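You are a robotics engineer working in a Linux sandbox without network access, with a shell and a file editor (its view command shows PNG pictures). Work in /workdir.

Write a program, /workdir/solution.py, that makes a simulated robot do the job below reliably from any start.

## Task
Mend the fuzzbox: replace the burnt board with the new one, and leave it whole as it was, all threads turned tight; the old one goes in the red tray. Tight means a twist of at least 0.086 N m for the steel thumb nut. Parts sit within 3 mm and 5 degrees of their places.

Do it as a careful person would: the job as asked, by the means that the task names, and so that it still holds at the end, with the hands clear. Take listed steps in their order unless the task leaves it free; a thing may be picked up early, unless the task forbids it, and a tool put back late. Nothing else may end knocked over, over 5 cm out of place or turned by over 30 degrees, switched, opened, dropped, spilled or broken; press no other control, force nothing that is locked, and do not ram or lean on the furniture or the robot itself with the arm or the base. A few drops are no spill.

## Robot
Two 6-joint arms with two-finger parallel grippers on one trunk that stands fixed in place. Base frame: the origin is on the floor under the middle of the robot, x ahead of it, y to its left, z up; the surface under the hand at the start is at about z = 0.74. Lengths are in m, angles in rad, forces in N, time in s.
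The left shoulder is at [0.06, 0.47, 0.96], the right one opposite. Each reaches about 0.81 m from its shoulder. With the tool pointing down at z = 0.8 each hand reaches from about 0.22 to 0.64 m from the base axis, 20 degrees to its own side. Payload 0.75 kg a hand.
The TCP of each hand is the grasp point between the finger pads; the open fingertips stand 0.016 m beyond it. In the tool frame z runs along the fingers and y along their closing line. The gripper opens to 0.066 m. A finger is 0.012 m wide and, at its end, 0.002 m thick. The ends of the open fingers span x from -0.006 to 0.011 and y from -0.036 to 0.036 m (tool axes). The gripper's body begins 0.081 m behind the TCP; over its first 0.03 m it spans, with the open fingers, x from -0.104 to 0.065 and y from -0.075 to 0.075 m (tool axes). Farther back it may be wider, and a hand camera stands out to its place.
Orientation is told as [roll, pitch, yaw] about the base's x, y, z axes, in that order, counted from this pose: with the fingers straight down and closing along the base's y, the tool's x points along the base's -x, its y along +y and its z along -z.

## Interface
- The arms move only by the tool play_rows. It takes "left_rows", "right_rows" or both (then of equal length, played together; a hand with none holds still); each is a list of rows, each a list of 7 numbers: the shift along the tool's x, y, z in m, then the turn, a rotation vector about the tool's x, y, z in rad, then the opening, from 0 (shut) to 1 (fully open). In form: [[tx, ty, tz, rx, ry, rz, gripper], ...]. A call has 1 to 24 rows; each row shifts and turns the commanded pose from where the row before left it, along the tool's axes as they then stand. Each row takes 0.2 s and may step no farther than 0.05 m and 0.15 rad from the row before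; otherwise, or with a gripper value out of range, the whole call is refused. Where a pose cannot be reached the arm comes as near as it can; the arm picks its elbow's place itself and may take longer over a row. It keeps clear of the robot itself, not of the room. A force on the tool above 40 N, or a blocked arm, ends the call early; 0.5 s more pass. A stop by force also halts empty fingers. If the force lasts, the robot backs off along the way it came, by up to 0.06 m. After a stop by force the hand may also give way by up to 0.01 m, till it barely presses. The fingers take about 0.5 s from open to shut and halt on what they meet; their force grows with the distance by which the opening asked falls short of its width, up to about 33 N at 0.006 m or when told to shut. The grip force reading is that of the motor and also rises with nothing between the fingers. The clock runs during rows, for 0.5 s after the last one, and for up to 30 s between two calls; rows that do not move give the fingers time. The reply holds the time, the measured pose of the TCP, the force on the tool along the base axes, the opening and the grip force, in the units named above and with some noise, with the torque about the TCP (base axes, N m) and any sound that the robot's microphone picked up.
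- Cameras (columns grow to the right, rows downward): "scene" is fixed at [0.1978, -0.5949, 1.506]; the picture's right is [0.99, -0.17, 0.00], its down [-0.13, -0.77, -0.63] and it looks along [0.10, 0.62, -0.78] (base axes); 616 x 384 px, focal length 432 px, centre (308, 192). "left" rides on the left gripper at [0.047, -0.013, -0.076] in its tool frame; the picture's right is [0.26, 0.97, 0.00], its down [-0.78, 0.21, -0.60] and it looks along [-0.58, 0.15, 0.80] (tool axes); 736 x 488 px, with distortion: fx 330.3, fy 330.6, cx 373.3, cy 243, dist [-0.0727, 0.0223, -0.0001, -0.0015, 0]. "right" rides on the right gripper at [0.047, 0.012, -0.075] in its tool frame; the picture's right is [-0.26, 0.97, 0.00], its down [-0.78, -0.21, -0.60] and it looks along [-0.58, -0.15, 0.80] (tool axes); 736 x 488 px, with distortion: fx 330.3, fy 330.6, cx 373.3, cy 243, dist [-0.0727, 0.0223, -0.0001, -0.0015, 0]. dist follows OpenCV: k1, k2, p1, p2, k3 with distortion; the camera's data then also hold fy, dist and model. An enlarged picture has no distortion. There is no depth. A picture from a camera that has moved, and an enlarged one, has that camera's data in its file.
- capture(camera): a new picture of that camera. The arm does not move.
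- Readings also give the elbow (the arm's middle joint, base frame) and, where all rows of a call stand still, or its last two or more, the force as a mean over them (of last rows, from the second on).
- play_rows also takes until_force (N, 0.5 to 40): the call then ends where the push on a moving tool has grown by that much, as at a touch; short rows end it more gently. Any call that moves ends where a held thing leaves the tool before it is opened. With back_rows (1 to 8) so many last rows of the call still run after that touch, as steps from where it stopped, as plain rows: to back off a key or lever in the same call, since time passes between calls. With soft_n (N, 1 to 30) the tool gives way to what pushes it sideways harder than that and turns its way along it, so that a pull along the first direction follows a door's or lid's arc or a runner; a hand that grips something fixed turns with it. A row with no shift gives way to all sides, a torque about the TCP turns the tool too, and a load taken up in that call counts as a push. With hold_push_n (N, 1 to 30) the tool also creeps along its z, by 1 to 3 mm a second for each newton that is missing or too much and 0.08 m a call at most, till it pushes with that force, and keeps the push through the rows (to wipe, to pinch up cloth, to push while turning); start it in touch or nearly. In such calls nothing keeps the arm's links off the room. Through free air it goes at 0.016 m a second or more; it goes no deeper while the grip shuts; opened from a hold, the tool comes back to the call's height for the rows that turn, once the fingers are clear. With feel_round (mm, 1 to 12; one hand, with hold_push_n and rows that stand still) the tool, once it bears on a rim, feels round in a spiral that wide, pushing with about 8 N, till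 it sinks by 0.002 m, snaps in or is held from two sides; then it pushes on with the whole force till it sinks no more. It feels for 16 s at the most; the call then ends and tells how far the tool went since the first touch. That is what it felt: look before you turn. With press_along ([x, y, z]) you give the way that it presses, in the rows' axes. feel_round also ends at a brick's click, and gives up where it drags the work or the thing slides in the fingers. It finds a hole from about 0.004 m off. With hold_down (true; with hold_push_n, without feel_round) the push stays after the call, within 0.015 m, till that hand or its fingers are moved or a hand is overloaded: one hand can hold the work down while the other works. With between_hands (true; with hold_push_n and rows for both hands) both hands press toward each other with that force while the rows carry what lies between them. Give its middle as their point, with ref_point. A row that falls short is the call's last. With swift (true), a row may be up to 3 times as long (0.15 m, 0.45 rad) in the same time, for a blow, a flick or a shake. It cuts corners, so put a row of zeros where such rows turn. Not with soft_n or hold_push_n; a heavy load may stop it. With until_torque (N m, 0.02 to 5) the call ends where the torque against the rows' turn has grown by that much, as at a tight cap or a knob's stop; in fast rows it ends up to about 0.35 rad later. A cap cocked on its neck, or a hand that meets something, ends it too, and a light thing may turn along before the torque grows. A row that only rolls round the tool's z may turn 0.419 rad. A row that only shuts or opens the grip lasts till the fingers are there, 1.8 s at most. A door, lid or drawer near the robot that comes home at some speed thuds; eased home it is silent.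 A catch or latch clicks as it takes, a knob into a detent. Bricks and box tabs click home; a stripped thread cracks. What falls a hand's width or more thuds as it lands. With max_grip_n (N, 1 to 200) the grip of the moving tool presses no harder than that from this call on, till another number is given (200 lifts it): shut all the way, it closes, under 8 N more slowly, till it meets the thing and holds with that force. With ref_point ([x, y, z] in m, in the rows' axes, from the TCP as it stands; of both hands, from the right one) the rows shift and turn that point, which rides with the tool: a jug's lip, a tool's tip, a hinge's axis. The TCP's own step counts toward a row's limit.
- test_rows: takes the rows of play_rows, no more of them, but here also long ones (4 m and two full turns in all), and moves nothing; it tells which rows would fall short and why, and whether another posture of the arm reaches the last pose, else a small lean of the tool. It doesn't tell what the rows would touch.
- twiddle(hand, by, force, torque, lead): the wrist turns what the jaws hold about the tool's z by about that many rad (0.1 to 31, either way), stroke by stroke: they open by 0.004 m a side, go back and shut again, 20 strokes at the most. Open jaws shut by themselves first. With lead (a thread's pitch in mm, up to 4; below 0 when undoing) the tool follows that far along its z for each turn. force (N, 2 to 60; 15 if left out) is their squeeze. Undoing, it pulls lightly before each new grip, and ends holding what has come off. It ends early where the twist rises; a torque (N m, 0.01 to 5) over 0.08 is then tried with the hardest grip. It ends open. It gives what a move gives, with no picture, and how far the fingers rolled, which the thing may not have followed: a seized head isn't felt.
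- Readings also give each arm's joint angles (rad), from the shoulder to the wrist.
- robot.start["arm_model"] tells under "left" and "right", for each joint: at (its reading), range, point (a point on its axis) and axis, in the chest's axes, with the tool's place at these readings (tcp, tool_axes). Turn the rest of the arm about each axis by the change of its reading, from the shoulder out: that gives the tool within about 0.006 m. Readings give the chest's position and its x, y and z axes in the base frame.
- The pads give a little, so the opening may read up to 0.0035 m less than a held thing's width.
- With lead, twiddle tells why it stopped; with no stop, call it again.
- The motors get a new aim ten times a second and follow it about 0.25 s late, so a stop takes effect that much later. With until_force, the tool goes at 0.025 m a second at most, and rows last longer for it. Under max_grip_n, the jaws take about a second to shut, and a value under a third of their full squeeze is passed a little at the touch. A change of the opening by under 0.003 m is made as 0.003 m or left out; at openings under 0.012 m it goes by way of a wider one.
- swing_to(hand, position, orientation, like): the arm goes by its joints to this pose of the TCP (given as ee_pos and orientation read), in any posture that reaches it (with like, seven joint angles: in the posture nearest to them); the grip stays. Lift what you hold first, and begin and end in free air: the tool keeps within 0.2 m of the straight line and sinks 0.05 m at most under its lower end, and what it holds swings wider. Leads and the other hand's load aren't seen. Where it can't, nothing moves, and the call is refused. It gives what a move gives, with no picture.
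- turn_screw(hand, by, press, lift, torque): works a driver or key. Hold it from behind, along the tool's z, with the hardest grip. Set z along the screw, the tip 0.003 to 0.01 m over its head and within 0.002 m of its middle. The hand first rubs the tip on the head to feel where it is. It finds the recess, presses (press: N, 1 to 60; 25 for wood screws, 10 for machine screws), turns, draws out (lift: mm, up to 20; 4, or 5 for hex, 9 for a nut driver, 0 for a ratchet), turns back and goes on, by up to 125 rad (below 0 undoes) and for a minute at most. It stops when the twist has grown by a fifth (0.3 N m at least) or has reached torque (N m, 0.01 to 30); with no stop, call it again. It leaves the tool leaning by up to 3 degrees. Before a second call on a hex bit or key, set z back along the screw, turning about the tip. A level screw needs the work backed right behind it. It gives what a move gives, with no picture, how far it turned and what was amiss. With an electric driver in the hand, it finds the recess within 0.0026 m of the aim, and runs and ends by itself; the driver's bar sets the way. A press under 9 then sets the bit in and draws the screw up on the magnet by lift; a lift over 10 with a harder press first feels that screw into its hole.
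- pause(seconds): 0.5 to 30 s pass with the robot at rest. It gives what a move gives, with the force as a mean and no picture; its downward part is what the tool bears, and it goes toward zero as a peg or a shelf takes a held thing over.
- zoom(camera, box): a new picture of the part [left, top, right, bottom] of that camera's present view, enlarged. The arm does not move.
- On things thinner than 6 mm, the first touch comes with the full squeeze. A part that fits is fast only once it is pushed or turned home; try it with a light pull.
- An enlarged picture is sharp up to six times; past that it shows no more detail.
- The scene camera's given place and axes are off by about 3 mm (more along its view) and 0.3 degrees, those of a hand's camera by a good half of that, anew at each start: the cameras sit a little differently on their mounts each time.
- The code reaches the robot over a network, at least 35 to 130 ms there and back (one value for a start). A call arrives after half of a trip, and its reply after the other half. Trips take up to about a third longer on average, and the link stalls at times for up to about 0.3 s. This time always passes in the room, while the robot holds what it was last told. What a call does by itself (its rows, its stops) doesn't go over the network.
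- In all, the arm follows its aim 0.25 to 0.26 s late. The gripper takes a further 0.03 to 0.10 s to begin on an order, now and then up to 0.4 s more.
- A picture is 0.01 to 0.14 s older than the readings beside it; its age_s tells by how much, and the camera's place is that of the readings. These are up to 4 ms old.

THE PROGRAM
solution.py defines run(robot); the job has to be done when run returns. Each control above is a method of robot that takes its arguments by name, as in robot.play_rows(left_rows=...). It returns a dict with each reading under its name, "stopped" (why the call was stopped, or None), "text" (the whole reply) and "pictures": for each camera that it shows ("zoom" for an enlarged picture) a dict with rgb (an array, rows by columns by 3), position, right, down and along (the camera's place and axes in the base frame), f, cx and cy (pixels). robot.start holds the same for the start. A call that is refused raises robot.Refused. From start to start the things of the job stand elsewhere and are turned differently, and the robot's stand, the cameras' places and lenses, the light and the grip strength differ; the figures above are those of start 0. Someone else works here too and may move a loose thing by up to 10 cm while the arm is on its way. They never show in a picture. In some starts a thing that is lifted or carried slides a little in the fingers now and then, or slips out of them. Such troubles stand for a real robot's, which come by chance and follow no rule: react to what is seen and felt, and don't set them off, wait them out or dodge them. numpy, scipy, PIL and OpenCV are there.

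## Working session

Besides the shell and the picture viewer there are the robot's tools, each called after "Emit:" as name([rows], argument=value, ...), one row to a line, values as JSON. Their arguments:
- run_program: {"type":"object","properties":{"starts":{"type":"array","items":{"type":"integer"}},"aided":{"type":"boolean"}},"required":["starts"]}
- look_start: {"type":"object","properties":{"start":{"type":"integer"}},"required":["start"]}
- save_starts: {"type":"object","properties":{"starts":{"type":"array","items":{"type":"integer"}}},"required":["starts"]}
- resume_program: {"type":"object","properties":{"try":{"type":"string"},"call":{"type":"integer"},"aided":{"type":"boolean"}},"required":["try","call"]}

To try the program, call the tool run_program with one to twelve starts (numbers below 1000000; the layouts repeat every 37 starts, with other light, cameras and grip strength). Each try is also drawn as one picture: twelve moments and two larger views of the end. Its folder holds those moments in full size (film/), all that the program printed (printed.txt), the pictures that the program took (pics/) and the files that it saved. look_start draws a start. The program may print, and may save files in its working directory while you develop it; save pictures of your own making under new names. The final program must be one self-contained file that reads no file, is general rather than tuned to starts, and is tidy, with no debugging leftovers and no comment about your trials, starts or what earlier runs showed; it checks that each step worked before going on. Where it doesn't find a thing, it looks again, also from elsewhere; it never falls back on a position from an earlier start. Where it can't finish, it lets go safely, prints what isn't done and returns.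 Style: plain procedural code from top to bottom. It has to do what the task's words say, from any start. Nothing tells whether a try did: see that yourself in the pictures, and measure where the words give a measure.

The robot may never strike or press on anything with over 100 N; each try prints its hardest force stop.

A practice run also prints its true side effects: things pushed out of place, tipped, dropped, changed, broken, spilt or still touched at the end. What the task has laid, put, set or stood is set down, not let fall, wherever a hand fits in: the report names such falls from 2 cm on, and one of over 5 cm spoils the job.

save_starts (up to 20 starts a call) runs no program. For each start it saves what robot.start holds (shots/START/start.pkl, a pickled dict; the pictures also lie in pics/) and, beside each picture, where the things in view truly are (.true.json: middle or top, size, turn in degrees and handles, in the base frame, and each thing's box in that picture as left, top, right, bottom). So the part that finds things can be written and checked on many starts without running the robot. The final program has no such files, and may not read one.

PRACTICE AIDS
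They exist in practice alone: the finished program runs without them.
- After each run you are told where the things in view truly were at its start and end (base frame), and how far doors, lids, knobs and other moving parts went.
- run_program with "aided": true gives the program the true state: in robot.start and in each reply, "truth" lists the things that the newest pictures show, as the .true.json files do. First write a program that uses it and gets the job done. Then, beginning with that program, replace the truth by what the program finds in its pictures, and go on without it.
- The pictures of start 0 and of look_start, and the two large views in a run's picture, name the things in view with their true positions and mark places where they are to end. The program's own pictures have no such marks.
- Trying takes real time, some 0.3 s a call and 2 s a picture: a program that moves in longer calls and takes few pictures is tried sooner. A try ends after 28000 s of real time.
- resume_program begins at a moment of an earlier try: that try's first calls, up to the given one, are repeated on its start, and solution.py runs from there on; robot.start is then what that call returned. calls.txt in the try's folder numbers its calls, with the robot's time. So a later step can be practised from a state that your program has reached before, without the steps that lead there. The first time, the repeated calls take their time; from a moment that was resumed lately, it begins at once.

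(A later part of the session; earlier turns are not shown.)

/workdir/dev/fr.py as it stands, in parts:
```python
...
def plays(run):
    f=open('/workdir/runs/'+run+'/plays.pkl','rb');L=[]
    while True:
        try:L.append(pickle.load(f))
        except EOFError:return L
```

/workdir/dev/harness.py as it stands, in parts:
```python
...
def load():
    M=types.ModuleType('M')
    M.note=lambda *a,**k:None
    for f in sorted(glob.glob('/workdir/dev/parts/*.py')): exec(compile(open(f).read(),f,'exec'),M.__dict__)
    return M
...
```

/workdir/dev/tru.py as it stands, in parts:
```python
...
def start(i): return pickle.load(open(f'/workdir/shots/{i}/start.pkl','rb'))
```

```bash
cd /workdir/dev; cat parts/50_find.py parts/60_hand.py
```

```text
# ---------------------------------------------------------------- finding things

def viewpoint(arm, place, distance, yaw, lean=0.0):
    """A pose that shows the place just beyond the fingertips, or beside what they hold, swung round it into reach."""
    sight = (TIP - 0.004) * Z - arm.mount[:3, 3]
    if arm.held:
        sight, distance, yaw = np.array([-0.1, 0.7 * arm.side, 0.7]), distance + 0.1, (yaw - heading(arm, place)) / 3
    pose = hand_pose(place, yaw, lean)
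    pose[:3, 3] -= pose[:3, :3] @ sight / norm(sight) * distance
    while stretch(arm, pose) > REACH + 0.015:
        axes = turn(heading(arm, pose[:3, 3]) * Z)
        pose = nudge(pose, np.r_[axes @ X * -0.002, axes @ Y * -0.02])
    return pose


def look_from(arm, pose):
    if not arm.held:
        arm.opening = SPAN
    travel(arm, pose)
    return look(arm)


def locate(view, shape, guesses, slack):
    return max((fit(view, shape, guess, slack) for guess in guesses), key=lambda found: found[1], default=(None, 0.0))


def glimpse(view, thing, least=0.5):
    """Whether the picture shows the thing about where it was; if so, its pose is renewed."""
    slack = [0.003, 0.003, 0.0007, 0.004, 0.004, 0.001] if thing.round else [0.003, 0.003, 0.002, 0.004, 0.004, 0.05]
    if thing.dropped_by and not thing.round:
        slack = [0.01] * 3 + [0.08] * 3
    pose, support = locate(view, thing.shape, [thing.pose], slack)
    if support < 0.78:
        yaws = [0.0] if thing.round else [-0.14, -0.07, 0, 0.07, 0.14]
        guesses = sweep(view, thing.shape, thing.pose, 0.018, 0.002, yaws, 3)
        if thing.shape is NEW_BOARD:
            guesses.append(pose @ level(0 * Z, np.pi))
        farther = locate(view, thing.shape, guesses, slack)
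        if farther[1] > support + 0.08:
            pose, support = farther
    if support > least:
        thing.pose = level(carry(pose, thing.pinch), yaw_of(pose)) @ frame(-thing.pinch)
    return support > least


def scan(job, view, thing, span):
    """Whether the picture shows the thing anywhere within span of where it was; if so, its pose is renewed."""
    yaws = [0.0] if thing.round else np.arange(36) * np.pi / 18
    step = np.clip(thing.size[0] / 18, 0.0025, 0.006)
    others = [pose_of(job, other) for other in job.things if other is not thing
              and not (thing is job.box and other.fitted) and (other.round or not thing.dropped_by)]
    guesses = [guess for guess in sweep(view, thing.shape, thing.pose, span, step, yaws, 14)
               if all(other is None or norm((guess - other)[:2, 3]) > 0.01 + thing.size[1] / 4 for other in others)]
    slack = [0.01, 0.01, 0.002, 0.01, 0.01, 0.001] if thing.round else [0.015] * 3 + [0.08] * 3
    pose, support = locate(view, thing.shape, guesses, slack)
    if support > 0.62:
        thing.pose = level([*pose[:2, 3], thing.pose[2, 3]], yaw_of(pose))
    return support > 0.62


def search(job, arm, thing, span=0.15):
    """Look for the thing from high up and from several sides; gives True each time that it seems to show."""
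    place = thing.pose[:3, 3].copy()
    for aside, lean, shift in [(0, -0.3, (0, 0)), (0.9, -0.1, (0, 0)), (-0.7, -0.3, (0, 0)),
                               (0.5, -0.3, (-0.08, -0.08)), (0.5, -0.3, (-0.08, 0.08)), (0, 0, (0.05, 0))]:
        rest(arm.other)
        view = look_from(arm, viewpoint(arm, place + [*shift, 0], 0.22, heading(arm, place) + aside * arm.side, lean))
        thing.pose = level(place + [*shift, 0], yaw_of(thing.pose))
        if scan(job, view, thing, span):
            yield True
    thing.pose[:3, 3] = place


def inspect(arm, thing):
    """Whether a close look, from one side or another, shows the thing where it was."""
    for aside, lean in [(0, -0.25), (0.9, 0.05)]:
        place = thing.pose[:3, 3]
        distance = max(0.075, DECK + 0.055 - place[2])
        view = look_from(arm, viewpoint(arm, place, distance, heading(arm, place) + aside * arm.side, lean))
        if glimpse(view, thing):
            return True
    return False


def find(job, arm, thing):
    rest(arm.other)
    require(inspect(arm, thing) or any(inspect(arm, thing) for _ in search(job, arm, thing)),
            thing.name + " was not found")


def bare_table(arm, cells):
    """Which cells of the table on the arm's side show plain wood."""
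    bare = np.zeros(cells.shape[:2], np.uint8)
    for place, yaw in [((0.34, 0.44), 0.1), ((0.3, 0.12), -0.2), ((0.4, 0.3), -1.4)]:
        view = look_from(arm, hand_pose([place[0], place[1] * arm.side, 1.0], yaw * arm.side, -0.35))
        shades = np.log(cv2.GaussianBlur(view["rgb"], (0, 0), 1.5) + 12)
        smooth = cv2.morphologyEx(shades, cv2.MORPH_GRADIENT, np.ones((7, 7))).max(-1) < 0.16
        hues = -np.diff(shades, axis=-1)
        seen = sample(view["free"], project(view, cells))
        seen_hues = sample(hues, project(view, cells))[seen > 0]
        wood = np.median(seen_hues[seen_hues[:, 1] >= np.median(seen_hues[:, 1])], axis=0)
        wooden = (np.abs(hues - wood) < [0.2, 0.6 * wood[1]]).all(-1) | (view["rgb"].min(-1) > 205)
        bare |= seen & sample((smooth & wooden).astype(np.uint8), project(view, cells))
    return bare


def choose_spot(job, arm, part):
    """Whether there is a free place for the part on the arm's side of the table; if so, it is kept for it."""
    rest(arm.other)
    cells = np.stack(np.meshgrid(np.arange(0.1, 0.7, 0.004), np.arange(-0.72, 0.72, 0.004), TABLE, indexing="ij"), -1)
    cells = cells[:, :, 0]
    if arm.held is not job.cover:  # which would hide the table
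        arm.bare = bare_table(arm, cells)
    bare = arm.bare * np.ones(cells.shape[:2], np.uint8)
    for other in job.things:
        for pose in (None if other.fitted else other.pose, other.spot):
            if pose is not None and (other is not part or arm.held):
                bare[(np.abs(carry(inv(pose), cells)[..., :2]) < np.array(other.size) / 2 + 0.006).all(-1)] = 0
    room = cv2.distanceTransform(np.pad(bare, 1), cv2.DIST_L2, 5)[1:-1, 1:-1] * 0.004

    # Wood counts as table if it is near the things that stand there and no edge lies between.
    box = job.box.pose[:3, 3]
    standing = np.array([thing.pose[:2, 3] for thing in (job.box, job.tray, job.spare)])
    beyond = np.maximum(standing.min(0) - cells[..., :2], cells[..., :2] - standing.max(0)).max(-1)
    patches = cv2.connectedComponents((room > 0.009).astype(np.uint8))[1]
    away = norm(cells[..., :2] - arm.points[1][:2], axis=-1)
    allowed = ((beyond < 0.2) & np.isin(patches, patches[beyond < 0.05]) & (away > 0.24) & (away < REACH - 0.04)
               & (cells[..., 0] > NEAREST + norm(part.pinch[:2]))
               & (norm(cells - box, axis=-1) > 0.14 + part.size[1] / 2))
    detour = norm(cells - [box[0] - 0.06, box[1] + 0.2 * arm.side, TABLE], axis=-1)

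    best = -np.inf
    plan = np.stack(np.meshgrid(*[np.linspace(-0.5, 0.5, 11) * max(side, 0.04) for side in part.size], 0), -1)
    for yaw in -np.pi / 2 + arm.side * np.array([0] if part.round else [0, 0.5, 1, 1.57, -0.5]):
        offsets = (carry(level(0 * Z, yaw), plan.reshape(-1, 3))[:, :2] / 0.004).round().astype(int)
        margin = np.min([np.roll(room, -offset, (0, 1)) for offset in offsets], axis=0)
        merit = np.where(allowed & (margin > 0.009), np.minimum(margin, 0.035) - 0.08 * detour, -np.inf)
        if merit.max() > best + 0.001:
            best, part.spot = merit.max(), level([*cells.reshape(-1, 3)[merit.argmax(), :2], part.level_z], yaw)
    note('spot', part.name, best, None if part.spot is None else part.spot[:3, 3], picture=(bare, allowed, part))
    return best > -np.inf


# ---------------------------------------------------------------- calibration

def solve_fix(arm, sightings, box, box_slack):
    """The arm's errors, and the box's place, that best explain how its camera saw the box and the fingertips."""
    spread = np.r_[0.012, 0.008, 0.008, 0.06, 0.06, 0.1, 0.008, 0.004, 0.003, [0.0013] * 3, [0.002] * 3,
                   box_slack * np.array([1, 1, 5])]

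    def placed(values):
        return level(box[:3, 3] + [*values[15:17], 0], yaw_of(box) + values[17])

    def misses(scaled):
        values = scaled * spread
        rows = [difference(true_camera(arm, angles, values[:15]) @ seen, placed(values)) for angles, seen in sightings]
        rows = (np.array(rows) / [4e-4, 4e-4, 5e-4, 3e-3, 3e-3, 2e-3]).ravel()
        rows = np.append(rows, (carry(nudge(arm.mount, values[9:15]), arm.tips) - TIP * Z) / 3e-4)
        return np.r_[rows / (1 + (rows / 4) ** 2) ** 0.25, scaled]

    result = least_squares(misses, np.r_[arm.fix, 0, 0, 0] / spread, max_nfev=20)
    arm.fix = (result.x * spread)[:15]
    arm.pose = true_pose(arm, arm.angles, arm.fix)
    return placed(result.x * spread), np.abs(result.fun[:-len(spread)]).max()


def see_fingertips(arm, views):
    """Note where the camera sees the fingertips, which alone stay sharp in the mean of several pictures."""
    mean = dict(views[0], rgb=np.mean([view["rgb"] for view in views], axis=0),
                pose=nudge(arm.mount, arm.fix[9:]), free=np.ones_like(views[0]["free"]))
    guesses = [frame(depth * Z) for depth in (-0.003, 0, 0.003)]
    pose, support = locate(mean, FINGERTIPS, guesses, [0.002] * 3 + [0.003] * 3)
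    if support > 0.7:
        arm.tips = carry(inv(mean["pose"]) @ pose, TIP * Z)
    note('tips', support, carry(pose, TIP * Z) * 1e3)


def calibrate(arm, box, box_slack):
    """Look at the box from several sides to learn where the hand truly is. Tells whether the looks agree."""
    views, sightings, arm.opening = [], [], SPAN
    rest(arm.other)
    for aside, lean, distance in [(0, -0.2, 0.14), (-1.3, 0, 0.1), (-0.5, 0.35, 0.12), (0.1, -0.3, 0.08),
                                  (1.9, -0.2, 0.085), (1.0, 0, 0.08), (0, 0, 0.075)]:
        place = box.pose[:3, 3]
        move(arm, viewpoint(arm, place, distance, heading(arm, place) + aside * arm.side, lean))
        view = look(arm)
        views.append(view)
        guesses = sweep(view, box.shape, box.pose, 0.036 if len(sightings) < 2 else 0.012, 0.003, (-0.1, 0, 0.1), 2)
        pose, support = locate(view, box.shape, guesses, [0.015] * 3 + [0.08] * 3)
        if support > 0.45:
            sightings.append((arm.angles, inv(view["pose"]) @ pose))
            box.pose, _ = solve_fix(arm, sightings, box.pose, box_slack)
        elif len(views) > len(sightings) + 2 or (box_slack > 0.01 and not sightings):
            return False
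    see_fingertips(arm, views)
    box.pose, miss = solve_fix(arm, sightings, box.pose, box_slack)
    note('calib', arm.name, len(sightings), round(miss, 2), (arm.fix * 1e3).round(1), box.pose[:3, 3].round(4))
    return miss < 6


def calibrate_both(job):
    """Calibrate the nearer arm on the box, and then the other one on the place that the first has found."""
    first = best_arm(job, job.box.pose)
    return calibrate(first, job.box, 0.03) and calibrate(first.other, job.box, 0.0003)


# ---------------------------------------------------------------- handling

def pinch_pose(arm, place, yaw, least=0.0):
    """The pose whose pads pinch the place, leant no more than the reach needs, and that lean."""
    for lean in np.arange(least, 0.7, 0.02):
        pose = hand_pose(place, yaw, lean * np.sign(np.cos(yaw - heading(arm, place)))) @ frame(-PINCH)
        if stretch(arm, pose) < REACH:
            break
    return pose, lean


def grip_pose(arm, part, *poses):
    """How the arm grips the part at the first pose so that it also gets to the others:
    a round part as suits the last pose, any other across its width."""
    lean, twist = 0.0, 0 if arm.side > 0 else np.pi
    if part.round:
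        twist = heading(arm, poses[-1][:3, 3]) - yaw_of(poses[-1])
    for pose in reversed(poses):
        hand, lean = pinch_pose(arm, carry(pose, part.pinch), yaw_of(pose) + twist, lean)
    return hand


def pressing_pose(arm, box, part):
    """How the arm's shut fingers, lying low, bear on the box while the other hand works on the part."""
    across, along, height = part.seat[:3, 3]
    if height < 0:
        tip, way = (0.033, -0.052, -0.005), (-0.56, 0.83)  # on the front rim of the open case
    elif along > 0 and across * arm.side > 0:
        tip, way = (0.005, 0.008, 0), (-0.56, 0.83)  # in the middle, for the far knob
    else:
        tip, way = (0.056, 0.017, 0), (-0.87, 0.5)  # at its own end of the cover
    place = carry(box, np.multiply(tip, [-arm.side, 1, 1]))
    inward = -arm.side * wrap(yaw_of(box) + np.arctan2(way[1], -arm.side * way[0]))
    inward = max(inward, (0.41 - place[0]) / 0.075)  # keeps the wrist off the robot's stand
    return hand_pose(place, -arm.side * inward, 1.1) @ frame([-0.008, 0, -TIP])


def hold_box(job, arm, part):
    """Press the box down on the table until the arm is sent to rest."""
    goal = pressing_pose(arm, job.box.pose, part)
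    stand_back(job)
    swing(arm, raised(goal, 0.08))
    arm.opening, arm.pressing = 0.0, True
    for height in (0.035, 0.014, 0.005):
        move(arm, raised(goal, height), stride=0.008)
    move(arm, raised(goal, -0.003), stride=0.002, free=False)
    require(abs(arm.pose[2, 3] - goal[2, 3]) < 0.005, "the holding hand met something on its way down")
    bear(arm, arm.angles, -27 * Z)
    require(abs(arm.pose[2, 3] - goal[2, 3]) < 0.007, "the holding hand slid off the box")


def reach_for(job, arm, part, hand):
    """Bring the open fingers round the part, after a last look from just above it."""
    before, view = pose_of(job, part), look_from(arm, raised(hand, 0.04))
    require(glimpse(view, job.box if part.fitted else part), part.name + " is no longer where it was")
    arm.opening = part.width + 0.015
    descend(arm, pose_of(job, part) @ inv(before) @ hand)


def grasp(job, arm, part, hand):
    reach_for(job, arm, part, hand)
    grip(arm, 0)
    require(abs(arm.width - part.width) < 0.003, "the fingers missed " + part.name)
    part.in_hand = inv(arm.pose) @ pose_of(job, part)
    part.in_hand[1, 3] -= carry(part.in_hand, part.pinch)[1]
    arm.held, arm.snapped = part, False


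def check_hold(arm):
    """See how the held part lies in the fingers now. Gives the picture, with the part marked as in the way."""
    part, view = arm.held, look(arm)
    require(arm.width > 0.004, part.name + " slipped out of the fingers")
    from_hand = dict(view, pose=inv(arm.pose) @ view["pose"])
    slack = [0.002, 0.0005, 0.001, 0.005, 0.02, 0.001 if part.round else 0.03]
    pose, support = fit(from_hand, part.shape, part.in_hand, slack)
    if support > 0.25:
        part.in_hand = pose
    for solid, *_ in part.shape:
        blank_out(view, carry(arm.pose @ part.in_hand, solid * [1.1, 1.1, 1]))
    return view


def hand_for(arm, pose):
    """The hand's pose that brings the held part to this pose; a round part may end turned about its axis."""
    hand = pose @ inv(arm.held.in_hand)
    if arm.held.round:
        hand = level(pose[:3, 3], heading(arm, pose[:3, 3]) - facing(arm, hand)) @ frame(-pose[:3, 3]) @ hand
    return hand


def let_go(arm):
    bear(arm, arm.angles, 0 * Z)
    grip(arm, arm.width + 0.014)
    arm.held = None


def withdraw(arm):
    let_go(arm)
    move(arm, raised(arm.pose, 0.035), stride=0.007, free=False)


def set_down(arm, pose):
    part = arm.held
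    travel(arm, raised(hand_for(arm, pose), 0.035))
    check_hold(arm)
    hand = hand_for(arm, pose)
    for height in (0.018, 0.005):
        move(arm, raised(hand, height), stride=0.005)
    move(arm, raised(hand, -0.002), stride=0.002, free=False)
    reached = arm.pose @ part.in_hand
    note('down', part.name, (difference(reached, pose) * 1e3).round(1))
    require(reached[2, 3] < pose[2, 3] + 0.007, "something is in the way of " + part.name)
    part.pose, part.spot = level([*reached[:2, 3], pose[2, 3]], yaw_of(reached)), None
    withdraw(arm)


def pick_up(job, arm, part, goal):
    find(job, arm, part)
    grasp(job, arm, part, grip_pose(arm, part, part.pose, goal))
    part.spot = part.pose
    move(arm, raised(arm.pose, 0.02), stride=0.005, free=False)


def height_over_seat(job, arm):
    return (arm.pose @ arm.held.in_hand)[2, 3] - (job.box.pose @ arm.held.seat)[2, 3]


def lift_off(job, arm, start):
    """Draw the held part straight up until it is clear of its pins."""
    part = arm.held
    move(arm, raised(start, part.depth + 0.012), stride=0.002, free=False)
    require(arm.pose[2, 3] > start[2, 3] + part.depth + 0.002, part.name + " does not come off")
    part.pose = pose_of(job, part)
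    set_fitted(job, part, False)


def sight_seat(job, arm):
    """Carry the held part over the box and see where exactly its seat is."""
    part = arm.held
    hand = raised(hand_for(arm, job.box.pose @ part.seat), 0.05 - part.seat[2, 3])
    travel(arm, hand @ frame(-0.022 * X) if part.pin else hand)
    view = check_hold(arm)
    if not part.pin or not glimpse(view, job.box):
        watch_box(job, arm)
    if not part.pin:
        return job.box.pose @ part.seat
    pose, support = fit(view, part.pin, job.box.pose, [0.0015, 0.0015, 1e-4, 1e-4, 1e-4, 1e-4], (6, 4, 3, 3))
    require(support > 0.25, "the pin for " + part.name + " is not where it was")
    return pose @ part.seat


def lower_in(job, arm, gap):
    """Lower the held part onto its seat, trying round about until it sinks to within this gap of it."""
    part = arm.held
    for count in range(6):
        offset = (0.0005 if part.pin else 0.0009) * np.sqrt(count) * turn(2.4 * count * Z) @ X
        hand = hand_for(arm, frame(offset) @ sight_seat(job, arm))
        travel(arm, raised(hand, part.depth + 0.02))
        for height in (0.012, 0.007, 0.003):
            move(arm, raised(hand, part.depth + height), stride=0.002)
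        note('aim', part.name, (difference(arm.pose, hand) * 1e3).round(1), (offset * 1e3).round(1))
        move(arm, raised(hand, -0.002), stride=0.0012, free=False)
        note('   over seat', round(height_over_seat(job, arm) * 1e3, 1), (difference(arm.pose, hand) * 1e3).round(1))
        if height_over_seat(job, arm) > 0.002:
            bear(arm, arm.angles, -11 * Z)
            note('   pushed', round(height_over_seat(job, arm) * 1e3, 1), (difference(arm.pose, hand) * 1e3).round(1))
        if arm.width > 0.004 and height_over_seat(job, arm) < gap:
            return
        move(arm, raised(arm.pose, 0.015), stride=0.003, free=False)
    raise RuntimeError(part.name + " does not go onto its seat")


def watch_box(job, arm):
    """Have the other hand make sure that the box is still there while this one's load hides it."""
    before, place, other = job.box.pose, job.box.pose[:3, 3], arm.other
    view = look_from(other, viewpoint(other, place, 0.22, heading(other, place), 0.45))
    blank_out(view, carry(arm.pose @ arm.held.in_hand, arm.held.shape[-1][0] * [1.05, 1.05, 1]))
    require(glimpse(view, job.box, 0.35) and norm((job.box.pose - before)[:2, 3]) < 0.012,
            "the fuzzbox is no longer where it was")
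    job.box.pose = before
```

```bash
cd /workdir/dev; cat parts/70_job.py; cat go.sh build.sh sm.sh
```

```text
# ---------------------------------------------------------------- steps

def get_bearings(job, box):
    """Find the box, calibrate the arms on it, and find the new board and the red tray."""
    box.pose = level([0.39, 0.03, DECK])
    require(any(calibrate_both(job) for arm in job.arms for _ in search(job, arm, box, 0.2)),
            "the fuzzbox was not seen clearly")
    box.home = box.pose
    for arm, thing, height in zip(job.arms, (job.spare, job.tray), (TABLE + 0.004, TABLE)):
        thing.pose = level([box.pose[0, 3], box.pose[1, 3] + 0.28 * arm.side, height])
        require(any(inspect(arm, thing) for _ in search(job, arm, thing, 0.18)), thing.name + " was not found")


def shift_box(job, goal):
    """Take the closed box by its footswitch, just clear of the table, to the goal. Tells whether it had to be moved."""
    box, arm = job.box, best_arm(job, job.box.pose, goal)
    for count in range(4):
        find(job, arm, box)
        if norm(difference(goal, box.pose) * [1, 1, 0, 0, 0, 0.1]) < 0.01:
            return count > 0
        grasp(job, arm, job.cover, grip_pose(arm, job.cover, box.pose, goal))
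        hand = hand_for(arm, goal)
        move(arm, raised(arm.pose, 0.018), raised(hand, 0.018), hand, stride=0.006, free=False)
        reached = arm.pose @ job.cover.in_hand
        box.pose = level([*reached[:2, 3], DECK], yaw_of(reached))
        withdraw(arm)
    raise RuntimeError("the fuzzbox does not follow the hand")


def draw_up_box(job, box):
    """Set the box where both hands get at it, clear of the trays, and keep a place free for the cover."""
    x, y = np.clip(box.pose[:2, 3], [0.382, -0.045], [0.405, 0.045])
    y = np.clip(y, job.tray.pose[1, 3] + 0.2, job.spare.pose[1, 3] - 0.2)
    if shift_box(job, level([x, y, DECK], np.clip(yaw_of(box.pose), -1.9, -1.7))):
        require(calibrate_both(job), "the fuzzbox was not seen clearly")
    require(any(choose_spot(job, arm, job.cover) for arm in job.arms), "there is no room on the table for the cover")


def put_back_box(job, box):
    shift_box(job, box.home)


def begin_removal(job, arm, part):
    require(choose_spot(job, arm, part), "there is no room on the table for " + part.name)
    find(job, arm, job.box)


def unplug(job, arm, part, hand):
    """Pull a push-fit part off, harder and harder, while the other hand holds the box down."""
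    hold_box(job, arm.other, part)
    grasp(job, arm, part, hand)
    start, angles = arm.pose, arm.angles
    for force in range(6, 36, 2):
        reply = bear(arm, angles, force * Z)
        if "pop" in reply["text"] or arm.pose[2, 3] > start[2, 3] + 0.004:
            break
    note('pulled', part.name, force, "pop" in reply["text"])
    lift_off(job, arm, start)
    rest(arm.other)


def push_home(job, arm):
    """Push the held part down, harder and harder, until it snaps in."""
    angles = arm.angles
    for force in range(13, 41, 3):
        if not arm.snapped:
            bear(arm, angles, -force * Z)
            note('   push', force, round(height_over_seat(job, arm) * 1e3, 1))
    require(arm.snapped, arm.held.name + " does not snap in")


def take_off_knob(job, knob):
    arm = best_arm(job, pose_of(job, knob))
    begin_removal(job, arm, knob)
    place = carry(pose_of(job, knob), knob.pinch)
    held_from = facing(arm.other, pressing_pose(arm.other, job.box.pose, knob))
    apart = np.clip(wrap(held_from - heading(arm, place)) * arm.side, 1.3, 2.1)
    unplug(job, arm, knob, pinch_pose(arm, place, held_from - apart * arm.side)[0])
    set_down(arm, knob.spot)


def nut_pose(job, nut, yaw):
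    return hand_pose(pose_of(job, nut)[:3, 3] + (0.0035 + TIP) * Z, yaw)


def reach_for_nut(job, arm, nut):
    reach_for(job, arm, nut, nut_pose(job, nut, heading(arm, pose_of(job, nut)[:3, 3])))


def wind_back(job, arm, nut, angle, inset=0.0005):
    """Open, turn the wrist to this angle from its middle, see where the nut is now and
    take it again, by inset off the wrist's axis toward the middle of the pads."""
    if arm.opening == 0:
        bear(arm, arm.angles, 3 * Z)
    grip(arm, 0.042)
    roll(arm, arm.side * arm.angles[5] + angle)
    require(glimpse(look(arm), job.box), "the fuzzbox is no longer where it was")
    goal = nut_pose(job, nut, facing(arm, arm.pose)) @ frame(-inset * X)
    for allowed in np.linspace(0.001, 0.0018, 9):
        if norm(difference(goal, arm.pose)[:3] / [1, 1, 1.6]) > allowed:
            move(arm, goal, stride=0.002)
    note('   wind', (difference(arm.pose, goal) * 1e3).round(1), round(nut.rise * 1e3, 1))
    grip(arm, 0)
    require(abs(arm.width - nut.width) < 0.003, "the fingers missed " + nut.name)
    bear(arm, arm.angles, -7 * Z)


def screw(job, arm, nut, angle, pace=0.4, **options):
    """Turn the nut clockwise, keeping count of its height. Tells whether the twist ended the turn."""
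    before = arm.angles[5]
    stopped = roll(arm, angle, pace, **options)["stopped"]
    nut.rise += arm.side * (arm.angles[5] - before) * LEAD
    nut.seat[2, 3] = np.clip(nut.rise, 0, THREAD)
    set_fitted(job, nut, True)
    if stopped: note('stop', options, nut.rise / LEAD, arm.angles[5] - before)
    return stopped


def comes_off(job, arm, nut):
    """Lift the nut a little and see whether the box stays behind."""
    wind_back(job, arm, nut, STROKE / 2)
    screw(job, arm, nut, -STROKE / 2)
    start = arm.pose
    nut.in_hand = inv(start) @ level([*start[:2, 3], pose_of(job, nut)[2, 3]], yaw_of(job.box.pose))
    arm.held, arm.snapped = nut, False
    move(arm, raised(start, 0.012), stride=0.002, free=False)
    box, _ = fit(check_hold(arm), CLOSED, job.box.pose, [0.005] * 3 + [0.05] * 3)
    gap = (arm.pose @ nut.in_hand - box @ nut.seat)[2, 3]
    note('free?', gap * 1e3, (arm.pose[2, 3] - start[2, 3]) * 1e3)
    if gap < 0.005:
        move(arm, start, stride=0.002, free=False)
        let_go(arm)
    return gap >= 0.005


def take_off_nut(job, nut):
    arm = best_arm(job, pose_of(job, nut))
    begin_removal(job, arm, nut)
    reach_for_nut(job, arm, nut)
    for _ in range(14):
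        if nut.rise > THREAD and comes_off(job, arm, nut):
            lift_off(job, arm, arm.pose)
            return set_down(arm, nut.spot)
        wind_back(job, arm, nut, STROKE / 2)
        screw(job, arm, nut, -STROKE)
    raise RuntimeError(nut.name + " does not come off")


def take_off_cover(job, cover):
    arm = next((arm for arm in job.arms if choose_spot(job, arm, cover)), None)
    require(arm, "there is no room on the table for the cover")
    find(job, arm, job.box)
    grasp(job, arm, cover, grip_pose(arm, cover, job.box.pose, cover.spot))
    lift_off(job, arm, arm.pose)
    set_down(arm, cover.spot)


def take_out_board(job, board):
    arm = best_arm(job, pose_of(job, board), job.tray.pose)
    find(job, arm, job.box)
    unplug(job, arm, board, grip_pose(arm, board, pose_of(job, board)))
    move(arm, raised(arm.pose, 0.045), stride=0.007)


def tray_place(job, arm):
    """Where the burnt board goes in the red tray: square to its walls, the way round that suits the arm."""
    place, square = job.tray.pose[:3, 3], yaw_of(job.tray.pose)
    handy = heading(arm, place) + (0 if arm.side > 0 else np.pi)
    return level(place + 0.004 * Z, handy + wrap(4 * (square - handy)) / 4)


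def lay_in_tray(job, arm):
    find(job, arm, job.tray)
    arm.held.shape = BURNT_BOARD_ON_RED
    set_down(arm, tray_place(job, arm))


def lies_in_tray(job, arm, board):
    board.shape = BURNT_BOARD_ON_RED if norm((board.pose - job.tray.pose)[:2, 3]) < 0.06 else BURNT_BOARD
    find(job, arm, board)
    find(job, arm, job.tray)
    return (np.abs(carry(inv(job.tray.pose) @ board.pose, PLATE)[:, :2]) < np.array(job.tray.size) / 2).all()


def put_in_tray(job, board):
    arm = next((arm for arm in job.arms if arm.held), best_arm(job, board.pose, job.tray.pose))
    if not arm.held:
        if lies_in_tray(job, arm, board):
            return
        pick_up(job, arm, board, tray_place(job, arm))
    lay_in_tray(job, arm)
    require(lies_in_tray(job, arm, board), board.name + " is not in the red tray")


def fetch(job, part, gap):
    """Pick the part up and lower it onto its seat. Gives the arm that holds it there."""
    arm = best_arm(job, part.pose, job.box.pose @ part.seat)
    if not part.pin:  # a large part will hide the box, so the hand looks first, from where it will stand
        find(job, arm, job.box)
        glimpse(look_from(arm, raised(grip_pose(arm, part, job.box.pose @ part.seat, part.pose), 0.06)), job.box)
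    pick_up(job, arm, part, job.box.pose @ part.seat)
    lower_in(job, arm, gap)
    return arm


def plug_in(job, part):
    arm = fetch(job, part, part.depth / 2 + 0.0005)
    push_home(job, arm)
    set_fitted(job, part, True)
    withdraw(arm)


def put_on(job, part):
    arm = fetch(job, part, 0.0045)
    part.rise = part.seat[2, 3]
    set_fitted(job, part, True)
    withdraw(arm)


def run_down(job, arm, nut):
    """Give the nut one stroke, near the cover a slow one in overlapping parts. Tells whether the twist rose."""
    wind_back(job, arm, nut, -STROKE / 2)
    if nut.rise > 0.0015:
        return screw(job, arm, nut, STROKE, until_torque=0.08)
    for _ in range(3):
        if screw(job, arm, nut, (STROKE + 0.4) / 3, 0.085, until_torque=0.08):
            return True
        screw(job, arm, nut, -0.2)
    return False


def tighten(job, nut):
    """Run the nut down until the twist rises, then try it with twice the twist that counts as tight."""
    arm = best_arm(job, pose_of(job, nut))
    find(job, arm, job.box)
    reach_for_nut(job, arm, nut)
    for _ in range(14):
        if run_down(job, arm, nut):
            withdraw(arm)
            swing(arm, raised(arm.pose, 0.02))
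            reach_for_nut(job, arm, nut)
            wind_back(job, arm, nut, 0, 0.002)
            if screw(job, arm, nut, 0.7, 0.03, until_torque=2 * TIGHT):
                screw(job, arm, nut, 0.06, 0.03)
                withdraw(arm)
                stand_back(job)
                return require(nut.rise < 0.0015, nut.name + " jams before it is down")
    raise RuntimeError(nut.name + " does not get tight")


# ---------------------------------------------------------------- the job

def empty_hands(job):
    """Set down what the hands hold, note where anything fell that they have lost, and bring them to rest."""
    for arm in job.arms:
        part = arm.held
        if part:
            grip(arm, 0)
            set_fitted(job, part, arm.snapped or (part.fitted and height_over_seat(job, arm) < part.depth))
            reached = arm.pose @ part.in_hand
            part.pose = level([*reached[:2, 3], part.level_z], yaw_of(reached))
            over_box = norm((part.pose - job.box.pose)[:2, 3]) < 0.1
            part.dropped_by = arm if over_box and not part.fitted and arm.width < 0.004 else None
        if part and not part.fitted and arm.width >= 0.004:
            move(arm, raised(arm.pose, 0.03), stride=0.004, free=False)
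            rest(arm.other)
            if part is job.burnt:
                lay_in_tray(job, arm)
                continue
            if norm((part.spot - part.pose)[:2, 3]) < 0.01:
                choose_spot(job, arm, part)
            set_down(arm, part.spot)
        elif arm.opening == 0 and not arm.pressing and not arm.at_rest:
            withdraw(arm)
    stand_back(job)


def retrieve(job, arm, part):
    """Take a part that has fallen on the box from there to the table; a nut that is back on its stud stays."""
    seat = job.box.pose @ part.seat
    part.pose[2, 3] = min(seat[2, 3], DECK)
    found = inspect(arm, part) or any(inspect(arm, part) for _ in search(job, arm, part, 0.1))
    on_pin = found and part.round and norm((part.pose - seat)[:2, 3]) < 0.007
    if not found:
        part.pose[2, 3] = part.level_z
    elif on_pin and part.shape is NUT:
        set_fitted(job, part, True)
    else:
        part.pose = raised(seat, part.depth / 2) if on_pin else part.pose
        grasp(job, arm, part, grip_pose(arm, part, part.pose))
    part.dropped_by = None


def recover(job):
    """After something went wrong, get every part either onto its seat or onto the table."""
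    empty_hands(job)
    for part in job.things:
        if part.dropped_by:
            retrieve(job, part.dropped_by, part)
            empty_hands(job)


def finish(job):
    """Leave the hands empty and clear; a part that can't be set on the table stays on what stopped it."""
    if not any(attempt(job, empty_hands) for _ in range(3)):
        for arm in job.arms:
            if arm.held:
                withdraw(arm)
        stand_back(job)


def attempt(job, action, *things):
    """Whether the action went through; if not, says why."""
    try:
        action(job, *things)
    except (RuntimeError, ValueError, cv2.error, job.robot.Refused) as trouble:
        print("Trouble:", trouble)
        note('TROUBLE', action.__name__, trouble)
        return False
    return True


def carry_out(job, step, thing):
    fitted = thing.fitted
    for _ in range(4):
        if attempt(job, step, thing):
            return True
        if not any(attempt(job, recover) for _ in range(3)):
            return False
        if thing.fitted != fitted:
            return True
    return False


def steps_of(job):
    steps = [(get_bearings, job.box, "find {}, the new board and the red tray"),
             (draw_up_box, job.box, "set {} within reach")]
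    steps += [(take_off_knob, knob, "pull off {}") for knob in job.knobs]
    steps += [(take_off_nut, nut, "unscrew {}") for nut in job.nuts]
    steps += [(take_off_cover, job.cover, "lift off {}"), (take_out_board, job.burnt, "pull out {}"),
              (put_in_tray, job.burnt, "put {} in the red tray"), (plug_in, job.spare, "plug in {}"),
              (put_on, job.cover, "put {} back on")]
    for nut in job.nuts:
        steps += [(put_on, nut, "put {} back on"), (tighten, nut, "tighten {}")]
    steps += [(plug_in, knob, "push {} back on") for knob in job.knobs]
    return steps + [(put_back_box, job.box, "put {} back in its place")]


def run(robot):
    job = new_job(robot)
    steps, undone = steps_of(job), []
    for count, (step, thing, _) in enumerate(steps):
        note('=====', count, step.__name__, thing.name)
        if carry_out(job, step, thing):
            continue
        undone.append(steps[count])
        if step not in (put_in_tray, tighten):  # nothing else waits for these two
            undone += steps[count + 1:]
            break
    if not attempt(job, finish):
        print("Not done: take the hands clear")
    for _, thing, wording in undone:
        print("Not done:", wording.format(thing.name))
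    if not undone:
        print("The fuzzbox is mended.")#!/bin/bash
cd /workdir; cat dev/hdr.py dev/main.py > solution.py
#!/bin/bash
cd /workdir; cat dev/parts/*.py | grep -v "note(" > ${1:-solution.py}; python3 dev/lint.py ${1:-solution.py}; wc -l ${1:-solution.py}
#!/bin/bash
# sm.sh run : short summary of each try
cd /workdir/runs; for d in ${1}*; do echo "## $d $(grep '^[0-9]' $d/log.txt | tail -1 | cut -d' ' -f1,2) $(tail -1 $d/printed.txt)"; awk '/^=====/{s=$2} /^[0-9]/{n=$1} /TROUBLE|Traceback|Error/{print "  ["s"]",n,substr($0,1,150)} /thud|crack|left the|leaves|clatter/{print "  ["s"]",substr($0,1,200)}' $d/log.txt | head -${2:-12}; done
```

```bash
cd /workdir/dev; cat hdr.py main.py harness.py rng.sh ed.py fr.py; grep -l "out of reach" ../runs/0[3-4]*/log.txt | xargs -I{} sh -c 'echo {} $(grep -c "out of reach" {})'
```

```text
import sys; sys.path.insert(0,'/workdir/dev')
import harness,pickle,numpy as np
M=harness.load()
def begin(robot,ck=None):
    n,state=pickle.load(open('/workdir/runs/'+ck,'rb')) if ck else (0,None)
    robot=harness.Proxy(robot,M,n);globals().update({k:v for k,v in M.__dict__.items() if k!='run' and k[:2]!='__'})
    if ck:
        for a in state[0] if isinstance(state,tuple) else state.arms: a.robot=robot
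    return robot,state
def run(robot):
    import traceback
    robot,_=begin(robot)
    try: M.run(robot)
    except Exception: note(traceback.format_exc());print('CRASH')
"""dev harness: builds the program from parts, logs calls and fits, checkpoints stages"""
import glob,pickle,types,os,sys,time,re,numpy as np,cv2
np.set_printoptions(suppress=True,linewidth=250,precision=4)
def load():
    M=types.ModuleType('M')
    M.note=lambda *a,**k:None
    for f in sorted(glob.glob('/workdir/dev/parts/*.py')): exec(compile(open(f).read(),f,'exec'),M.__dict__)
    return M
STD=re.compile(r'^(clock|chest|stops so far|(left|right)(_ee_pos|_mean|_orientation|_contact_force|_wrist_torque|_gripper_|_joint|_elbow| joints allow))')
class Proxy:
    def __init__(s,robot,M,n=0):
        s.r=robot;s.start=robot.start;s.Refused=robot.Refused;s.n=n;s.f=open('log.txt','w');s.M=M;s.truth=robot.start.get('truth');s.t0=time.time()
        M.note=s.note;os.makedirs('views',exist_ok=True);s.fits=[];s.known={}
        look=M.look
        def look2(arm,*a,**k):
            v=look(arm,*a,**k);v['n']=s.n
            d={k:x for k,x in v.items() if k not in('rgb','free')};d.update(img=cv2.imencode('.png',s.rgb)[1],free=cv2.imencode('.png',v['free'])[1],tool=arm.pose,width=arm.width,hand=arm.name,pic=s.pic,who=[sys._getframe(i).f_code.co_name for i in(1,2,3)])
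            pickle.dump(d,open('views/%03d.pkl'%s.n,'wb'));return v
        M.look=look2;fit=M.fit
        def fit2(view,shape,guess,*a,**k):
            o=fit(view,shape,guess,*a,**k);who=sys._getframe(1).f_code.co_name
            if who not in('locate','<genexpr>'): pickle.dump((view.get('n'),who,getattr(sys._getframe(1).f_locals.get('part'),'name',''),shape,guess,o[0],o[1]),open('locs.pkl','ab'))
            if who not in('locate','<genexpr>'): s.note('  fit',view.get('n'),who,'sup %.2f'%o[1],'d',(M.difference(o[0],guess)*[1e3,1e3,1e3,57.3,57.3,57.3]).round(1))
            return o
        M.fit=fit2;loc=M.locate
        def loc2(view,shape,gs,*a,**k):
            o=loc(view,shape,gs,*a,**k);fr=sys._getframe(1);t=fr.f_locals.get('thing') or fr.f_locals.get('box') or fr.f_locals.get('part')
            if t is None: return o
            if o[0] is None: s.note('  locate none');return o
            pickle.dump((view.get('n'),fr.f_code.co_name,t.name,shape,t.pose,o[0],o[1]),open('locs.pkl','ab'))
            s.note('  see',view.get('n'),fr.f_code.co_name,t.name[4:],'sup %.2f'%o[1],'at',(o[0][:3,3]*1e3).round(1),'d',(M.difference(o[0],t.pose)*[1e3,1e3,1e3,57.3,57.3,57.3]).round(1));return o
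        M.locate=loc2;play=M.play
        def play2(arm,commands,**o):
            fr=sys._getframe(1);d=dict(hand=arm.name,who=[sys._getframe(i).f_code.co_name for i in(1,2,3)],c0=arm.command,cmds=commands,q0=arm.angles,lead=arm.lead,sag=arm.sag,want=fr.f_locals.get('angles'),free=fr.f_locals.get('free'),held=getattr(arm.held,'name',None))
            r=play(arm,commands,**o);d.update(n=s.n,q1=arm.angles,raw=r[arm.name+'_joint angles'],w=arm.width,stop=r['stopped'],fix=arm.fix)
            pickle.dump(d,open('plays.pkl','ab'))
            key=(s.step,'/'.join(d['who'][1:] if d['who'][1]=='travel' else d['who'][1:2]))
            if key in s.drops and arm.held:
                s.drops.remove(key);arm.opening=arm.width+0.005;play(arm,[arm.command]);arm.opening=0;play(arm,[arm.command])
                raise RuntimeError('INJECTED drop of %s at %s'%(arm.held.name,key))
            return r
        try: s.drops=eval(open('/workdir/dev/drops.txt').read()).get(int(os.getcwd().split('start')[-1]),[])
        except Exception: s.drops=[]
        s.step=0
        M.play=play2;pickle.dump(dict(robot.start),open('start.pkl','wb'))
    def note(s,*a,picture=None):
        print(*a,file=s.f,flush=True)
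        if isinstance(a[0],str) and a[0]=='=====': s.step=a[1]
        if picture:
            b,al,p=picture;im=np.dstack([b*160,b*160,b*160+al*80]).astype(np.uint8).copy()
            if p.spot is not None:
                P=s.M.carry(p.spot,s.M.prism(s.M.oblong(*p.size),0));cv2.polylines(im,[cv2.convexHull(np.c_[(P[:,1]+.72)/.004,(P[:,0]-.1)/.004].astype(np.int32))],True,(0,255,0),1)
            cv2.imwrite('map_%03d.png'%s.n,im[::-1,::-1])
    def __reduce__(s): return (int,())
    def __getattr__(s,name):
        def call(**k):
            try: r=getattr(s.r,name)(**k)
            except s.Refused as e: s.n+=1;s.note(s.n,name,'REFUSED',e);raise
            s.n+=1
            if r.get('truth'):
                s.truth=r['truth']
                for t in s.truth:
                    if 'centre' in t and not any(k in t['name'] for k in('plug','lead','mat')):
                        L=s.known.setdefault(t['name'],[]);c=np.array(t['centre'])
                        if c[2]<0.775 and all(np.linalg.norm(c-o)>0.006 for o in L): L.append(c);s.note('   truth',t['name'],t['centre'],t.get('yaw'),t.get('tilt'))
            if r.get('pictures'): s.pic=dict(list(r['pictures'].values())[0]);s.rgb=np.asarray(s.pic.pop('rgb'),np.uint8)
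            h=getattr(sys._getframe(1).f_locals.get('arm'),'name','left')
            if 'clock' in r:
                fr=sys._getframe(1)
                while fr.f_code.co_name in('play2','play','move','travel','descend','bear','grip','roll'): fr=fr.f_back
                s.note(s.n,'%.0fs'%r['clock'],fr.f_code.co_name,h[0],*([name] if name!='play_rows' else []),*['%s=%s'%(a,b) for a,b in k.items() if 'rows' not in a and a not in('hand','position','like','orientation')],(np.array(r[h+'_ee_pos'])*1e3).round(1),'F',np.round(r[h+'_contact_force']).astype(int),'Tz',r[h+'_wrist_torque'][2],'w %.1f/%.0f'%(r[h+'_gripper_width']*1e3,r[h+'_gripper_force']),*[l for l in r['text'].split('\n') if not STD.match(l)],*(['STOP'] if r['stopped'] else []))
            elif name=='test_rows': s.note(s.n,name,r['text'])
            return r
        return call
    def save(s,tag,state): pickle.dump((s.n,state),open('ck_%s.pkl'%tag,'wb'))
    def tell(s,*keys):
        for t in s.truth or []:
            if any(k in t['name'] for k in keys) and 'centre' in t: s.note('   truth',t['name'],t['centre'],t.get('size'),t.get('yaw'),t.get('tilt'))
def getview(M,run,n):
    d=pickle.load(open(f'/workdir/runs/{run}/views/{n:03d}.pkl','rb'))
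    v=M.make_view(dict(d['pic'],rgb=cv2.imdecode(d['img'],1)),d['pose']);v.update(d);v['free']=cv2.imdecode(d['free'],0);return v
def getfits(run):
    f=open('/workdir/runs/'+run+'/locs.pkl','rb');L=[]
    while True:
        try:L.append(pickle.load(f))
        except EOFError:return L
#!/bin/bash
# rng.sh run from to [width]
cd /workdir/runs; awk -v a=$2 -v b=$3 '/^[0-9]/{n=$1+0} n>=a&&n<=b' $(ls -d ${1}* | tail -1)/log.txt | grep -v "look . pause" | cut -c1-${4:-130} | head -${5:-60}
import re
def sub(p,*pairs):
    p='/workdir/dev/parts/'+p+'.py';s=open(p).read()
    for a,b in zip(pairs[::2],pairs[1::2]):
        assert a in s,(p,a);s=s.replace(a,b)
    open(p,'w').write(s)
def fn(name,new):
    import glob
    for p in glob.glob('/workdir/dev/parts/*.py'):
        s=open(p).read();a=s.find('\ndef %s('%name)+1
        if a:
            m=re.search(r'\n\n\n|\Z',s[a:]);open(p,'w').write(s[:a]+new.strip()+s[a+m.start():] if new.strip() else s[:a]+s[a+m.end():]);return
    raise KeyError(name)
import sys;sys.path.insert(0,'/workdir/dev')
from harness import *
M=load()
def plays(run):
    f=open('/workdir/runs/'+run+'/plays.pkl','rb');L=[]
    while True:
        try:L.append(pickle.load(f))
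        except EOFError:return L
../runs/030_start0/log.txt 6
../runs/030_start12/log.txt 5
../runs/030_start26/log.txt 1
../runs/030_start7/log.txt 2
../runs/030_start8/log.txt 11
../runs/031_start8/log.txt 3
../runs/035_start59/log.txt 20
../runs/040_start76/log.txt 2
```

```bash
cd /workdir/runs; grep -n "out of reach" 040_start76/log.txt | cut -c1-420 | head; ls 040_start76 | head -20
```

```text
718:625 901s push_home l [385.8 -17.  778.8] F [  6 -10  19] Tz -0.01 w 14.8/33 left hand out of reach, approached as far as the arm can: row 1 (row 1: joint 2 at its end (1 is at the shoulder); short by 0.005 m and 0.017 rad)
721:626 902s push_home l [386.2 -16.5 777.5] F [ 4 -7 29] Tz -0.13 w 15.4/33 left hand out of reach, approached as far as the arm can: row 5 (row 5: joint 2 at its end (1 is at the shoulder); short by 0.006 m and 0.017 rad) heard: snap
calls.txt
film
film.png
locs.pkl
log.txt
map_134.png
map_144.png
map_194.png
map_239.png
map_351.png
map_469.png
pics
plays.pkl
printed.txt
solution.py
start.pkl
views
```

```bash
cd /workdir/dev; ./rng.sh 040_start76 616 632 200 40; cat > /tmp/t.py <<'E'
import sys;sys.path.insert(0,'/workdir/dev')
from fr import *
s=pickle.load(open('/workdir/runs/040_start76/start.pkl','rb'))
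print(s['arm_model']['left']['range'])
for p in plays('040_start76'):
    if 618<=p['n']<=632: print(p['n'],p['who'][:2],p['q1'].round(3),'c0',p['c0'][:3,3].round(4),'c1',p['cmds'][-1][:3,3].round(4),len(p['cmds']))
E
python3 /tmp/t.py; grep -h "out of reach" ../runs/035_start59/log.txt | cut -c1-260 | head -8
```

```text
616 888s lower_in l [387.7 -20.  809.8] F [-3  4  2] Tz -0.07 w 14.8/33
617 891s lower_in l [385.5 -17.4 796.1] F [ 2 -5  2] Tz 0.05 w 14.8/33
618 892s lower_in l [386.7 -18.6 792.1] F [-6 10  2] Tz 0.05 w 14.8/33
619 893s lower_in l [384.7 -15.2 788.3] F [-9 14  2] Tz -0.08 w 14.8/33
aim the new board [ -1.6   2.9  12.3 -71.7 -42.8  -8.3] [-1.8 -0.3  0. ]
620 896s lower_in l [386.4 -18.3 780. ] F [-3  4  8] Tz 0.17 w 14.8/33
   over seat 3.9 [  0.1  -0.1   4.1 -81.1 -51.2  -8.2]
621 897s lower_in l [386.  -17.3 778.1] F [-6  8 10] Tz 0.05 w 14.8/33
   pushed 2.0 [ -0.3   0.9   2.2 -81.5 -52.7  -8.2]
622 898s push_home l [386.  -17.2 778.6] F [-3  5 12] Tz 0.0 w 14.8/33
   push 13 2.6
623 899s push_home l [386.  -17.3 778.9] F [-3  3 16] Tz 0.05 w 14.8/33
   push 16 2.9
624 900s push_home l [385.8 -17.  778.9] F [  6 -10  20] Tz 0.04 w 14.8/33
   push 19 2.9
625 901s push_home l [385.8 -17.  778.8] F [  6 -10  19] Tz -0.01 w 14.8/33 left hand out of reach, approached as far as the arm can: row 1 (row 1: joint 2 at its end (1 is at the shoulder); short by 
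   push 22 2.8
   truth new board [0.383, -0.021, 0.759] -103.0 1
626 902s push_home l [386.2 -16.5 777.5] F [ 4 -7 29] Tz -0.13 w 15.4/33 left hand out of reach, approached as far as the arm can: row 5 (row 5: joint 2 at its end (1 is at the shoulder); short by 0.0
   push 25 1.6
627 903s let_go l [386.2 -16.5 777.5] F [ 4 -7 28] Tz -0.13 w 15.4/33
628 904s let_go l [389.7 -16.5 777.4] F [-2  5 25] Tz -0.02 w 27.7/0
629 906s withdraw l [381.5  -3.5 777.1] F [-7 12  3] Tz 0.04 w 29.7/1
===== 10 put_on the cover
630 907s swing r swing_to [ 298.9 -379.6  968.8] F [ 0  2 -4] Tz -0.1 w 65.8/0
   truth fuzzbox case [0.382, -0.016, 0.769] -105.0 0
   truth new board [0.362, -0.01, 0.759] -105.0 0
631 911s look_from l [367.3  22.3 814.1] F [  6 -10  10] Tz 0.01 w 65.5/0
  see 633 glimpse fuzzbox sup 0.21 at [400.8 -20.2 784.8] d [-1.7  4.   1.7  0.  -0.  -0.1]
  see 633 glimpse fuzzbox sup 0.75 at [381.  -15.1 782.9] d [-21.5   9.1  -0.3   0.2  -0.1  -2.5]
[[-3.05433, 3.05433], [-1.81514, 1.22173], [0.0, 0.0], [0.03491, 3.10669], [-3.05433, 3.05433], [-1.8326, 2.19911], [-3.05433, 3.05433]]
618 ['move', 'lower_in'] [ 1.022  1.241  0.367 -0.119  1.613 -0.784] c0 [ 0.3908 -0.02    0.8077] c1 [ 0.3913 -0.0205  0.8026] 3
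619 ['move', 'lower_in'] [ 1.021  1.207  0.447 -0.117  1.574 -0.777] c0 [ 0.3913 -0.0205  0.8026] c1 [ 0.3904 -0.0199  0.8014] 3
620 ['move', 'lower_in'] [ 1.022  1.231  0.427 -0.119  1.559 -0.774] c0 [ 0.3904 -0.0199  0.8014] c1 [ 0.391  -0.0225  0.7851] 13
621 ['bear', 'lower_in'] [ 1.022  1.217  0.461 -0.121  1.537 -0.771] c0 [ 0.391  -0.0225  0.7851] c1 [ 0.3862 -0.0183  0.7769] 2
622 ['bear', 'push_home'] [ 1.022  1.203  0.487 -0.12   1.521 -0.772] c0 [ 0.3862 -0.0183  0.7769] c1 [ 0.3849 -0.0163  0.7715] 1
623 ['bear', 'push_home'] [ 1.022  1.202  0.488 -0.12   1.519 -0.77 ] c0 [ 0.3849 -0.0163  0.7715] c1 [ 0.3836 -0.0146  0.7662] 1
624 ['bear', 'push_home'] [ 1.022  1.195  0.503 -0.12   1.511 -0.771] c0 [ 0.3836 -0.0146  0.7662] c1 [ 0.3822 -0.0128  0.7609] 1
625 ['bear', 'push_home'] [ 1.022  1.195  0.504 -0.12   1.51  -0.771] c0 [ 0.3822 -0.0128  0.7609] c1 [ 0.3808 -0.0109  0.7556] 1
626 ['bear', 'push_home'] [ 1.021  1.168  0.56  -0.119  1.466 -0.77 ] c0 [ 0.3904 -0.0232  0.7956] c1 [ 0.3793 -0.0091  0.7503] 9
627 ['bear', 'let_go'] [ 1.021  1.168  0.561 -0.119  1.466 -0.77 ] c0 [ 0.391  -0.023   0.7943] c1 [ 0.391  -0.023   0.7943] 1
628 ['grip', 'let_go'] [ 1.017  1.172  0.553 -0.123  1.462 -0.767] c0 [ 0.391  -0.023   0.7943] c1 [ 0.391  -0.023   0.7943] 1
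629 ['move', 'withdraw'] [ 1.015  1.181  0.541 -0.117  1.546 -0.775] c0 [ 0.391  -0.023   0.7943] c1 [ 0.3947 -0.0242  0.8391] 6
631 ['move', 'travel'] [ 0.967  0.991  0.793  0.006  1.528 -0.006] c0 [ 0.3947 -0.0242  0.8391] c1 [0.3817 0.0082 0.8678] 14
49 68s look_from l [294.4 153.7 979.2] F [-5  7 -4] Tz -0.09 w 66.0/0 left hand out of reach, approached as far as the arm can: row 9 (row 9: the arm would meet the other arm; short by 0.004 m and 0.0 rad)
52 73s rest r [352.4  75.6 842.7] F [ 7 13 -3] Tz -0.07 w 66.0/0 right hand out of reach, approached as far as the arm can: row 1 (row 1: the arm would meet the other arm; short by 0.021 m and 0.017 rad)
98 135s look_from l [332.1 165.4 987.4] F [-7  8 -3] Tz 0.07 w 66.0/0 left hand out of reach, approached as far as the arm can: row 10 (row 10: the arm would meet the other arm; short by 0.027 m and 0.122 rad)
101 140s rest r [352.5  75.3 843.1] F [ 6 13 -2] Tz -0.09 w 66.0/0 right hand out of reach, approached as far as the arm can: row 1 (row 1: the arm would meet the other arm; short by 0.023 m and 0.0 rad)
153 212s look_from l [292.7 154.5 976.9] F [-5  8 -3] Tz -0.09 w 66.0/0 left hand out of reach, approached as far as the arm can: row 10 (row 10: the arm would meet the other arm; short by 0.029 m and 0.035 rad)
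156 216s rest r [352.   74.4 842.7] F [ 1  3 -3] Tz -0.04 w 66.0/0 right hand out of reach, approached as far as the arm can: row 1 (row 1: the arm would meet the other arm; short by 0.021 m and 0.0 rad)
202 279s look_from l [333.1 165.9 986.4] F [-5  8 -2] Tz 0.07 w 66.0/0 left hand out of reach, approached as far as the arm can: row 10 (row 10: the arm would meet the other arm; short by 0.027 m and 0.122 rad)
205 283s rest r [350.6  73.3 842.7] F [ 0  0 -6] Tz -0.07 w 66.0/0 right hand out of reach, approached as far as the arm can: row 1 (row 1: the arm would meet the other arm; short by 0.016 m and 0.0 rad)
```

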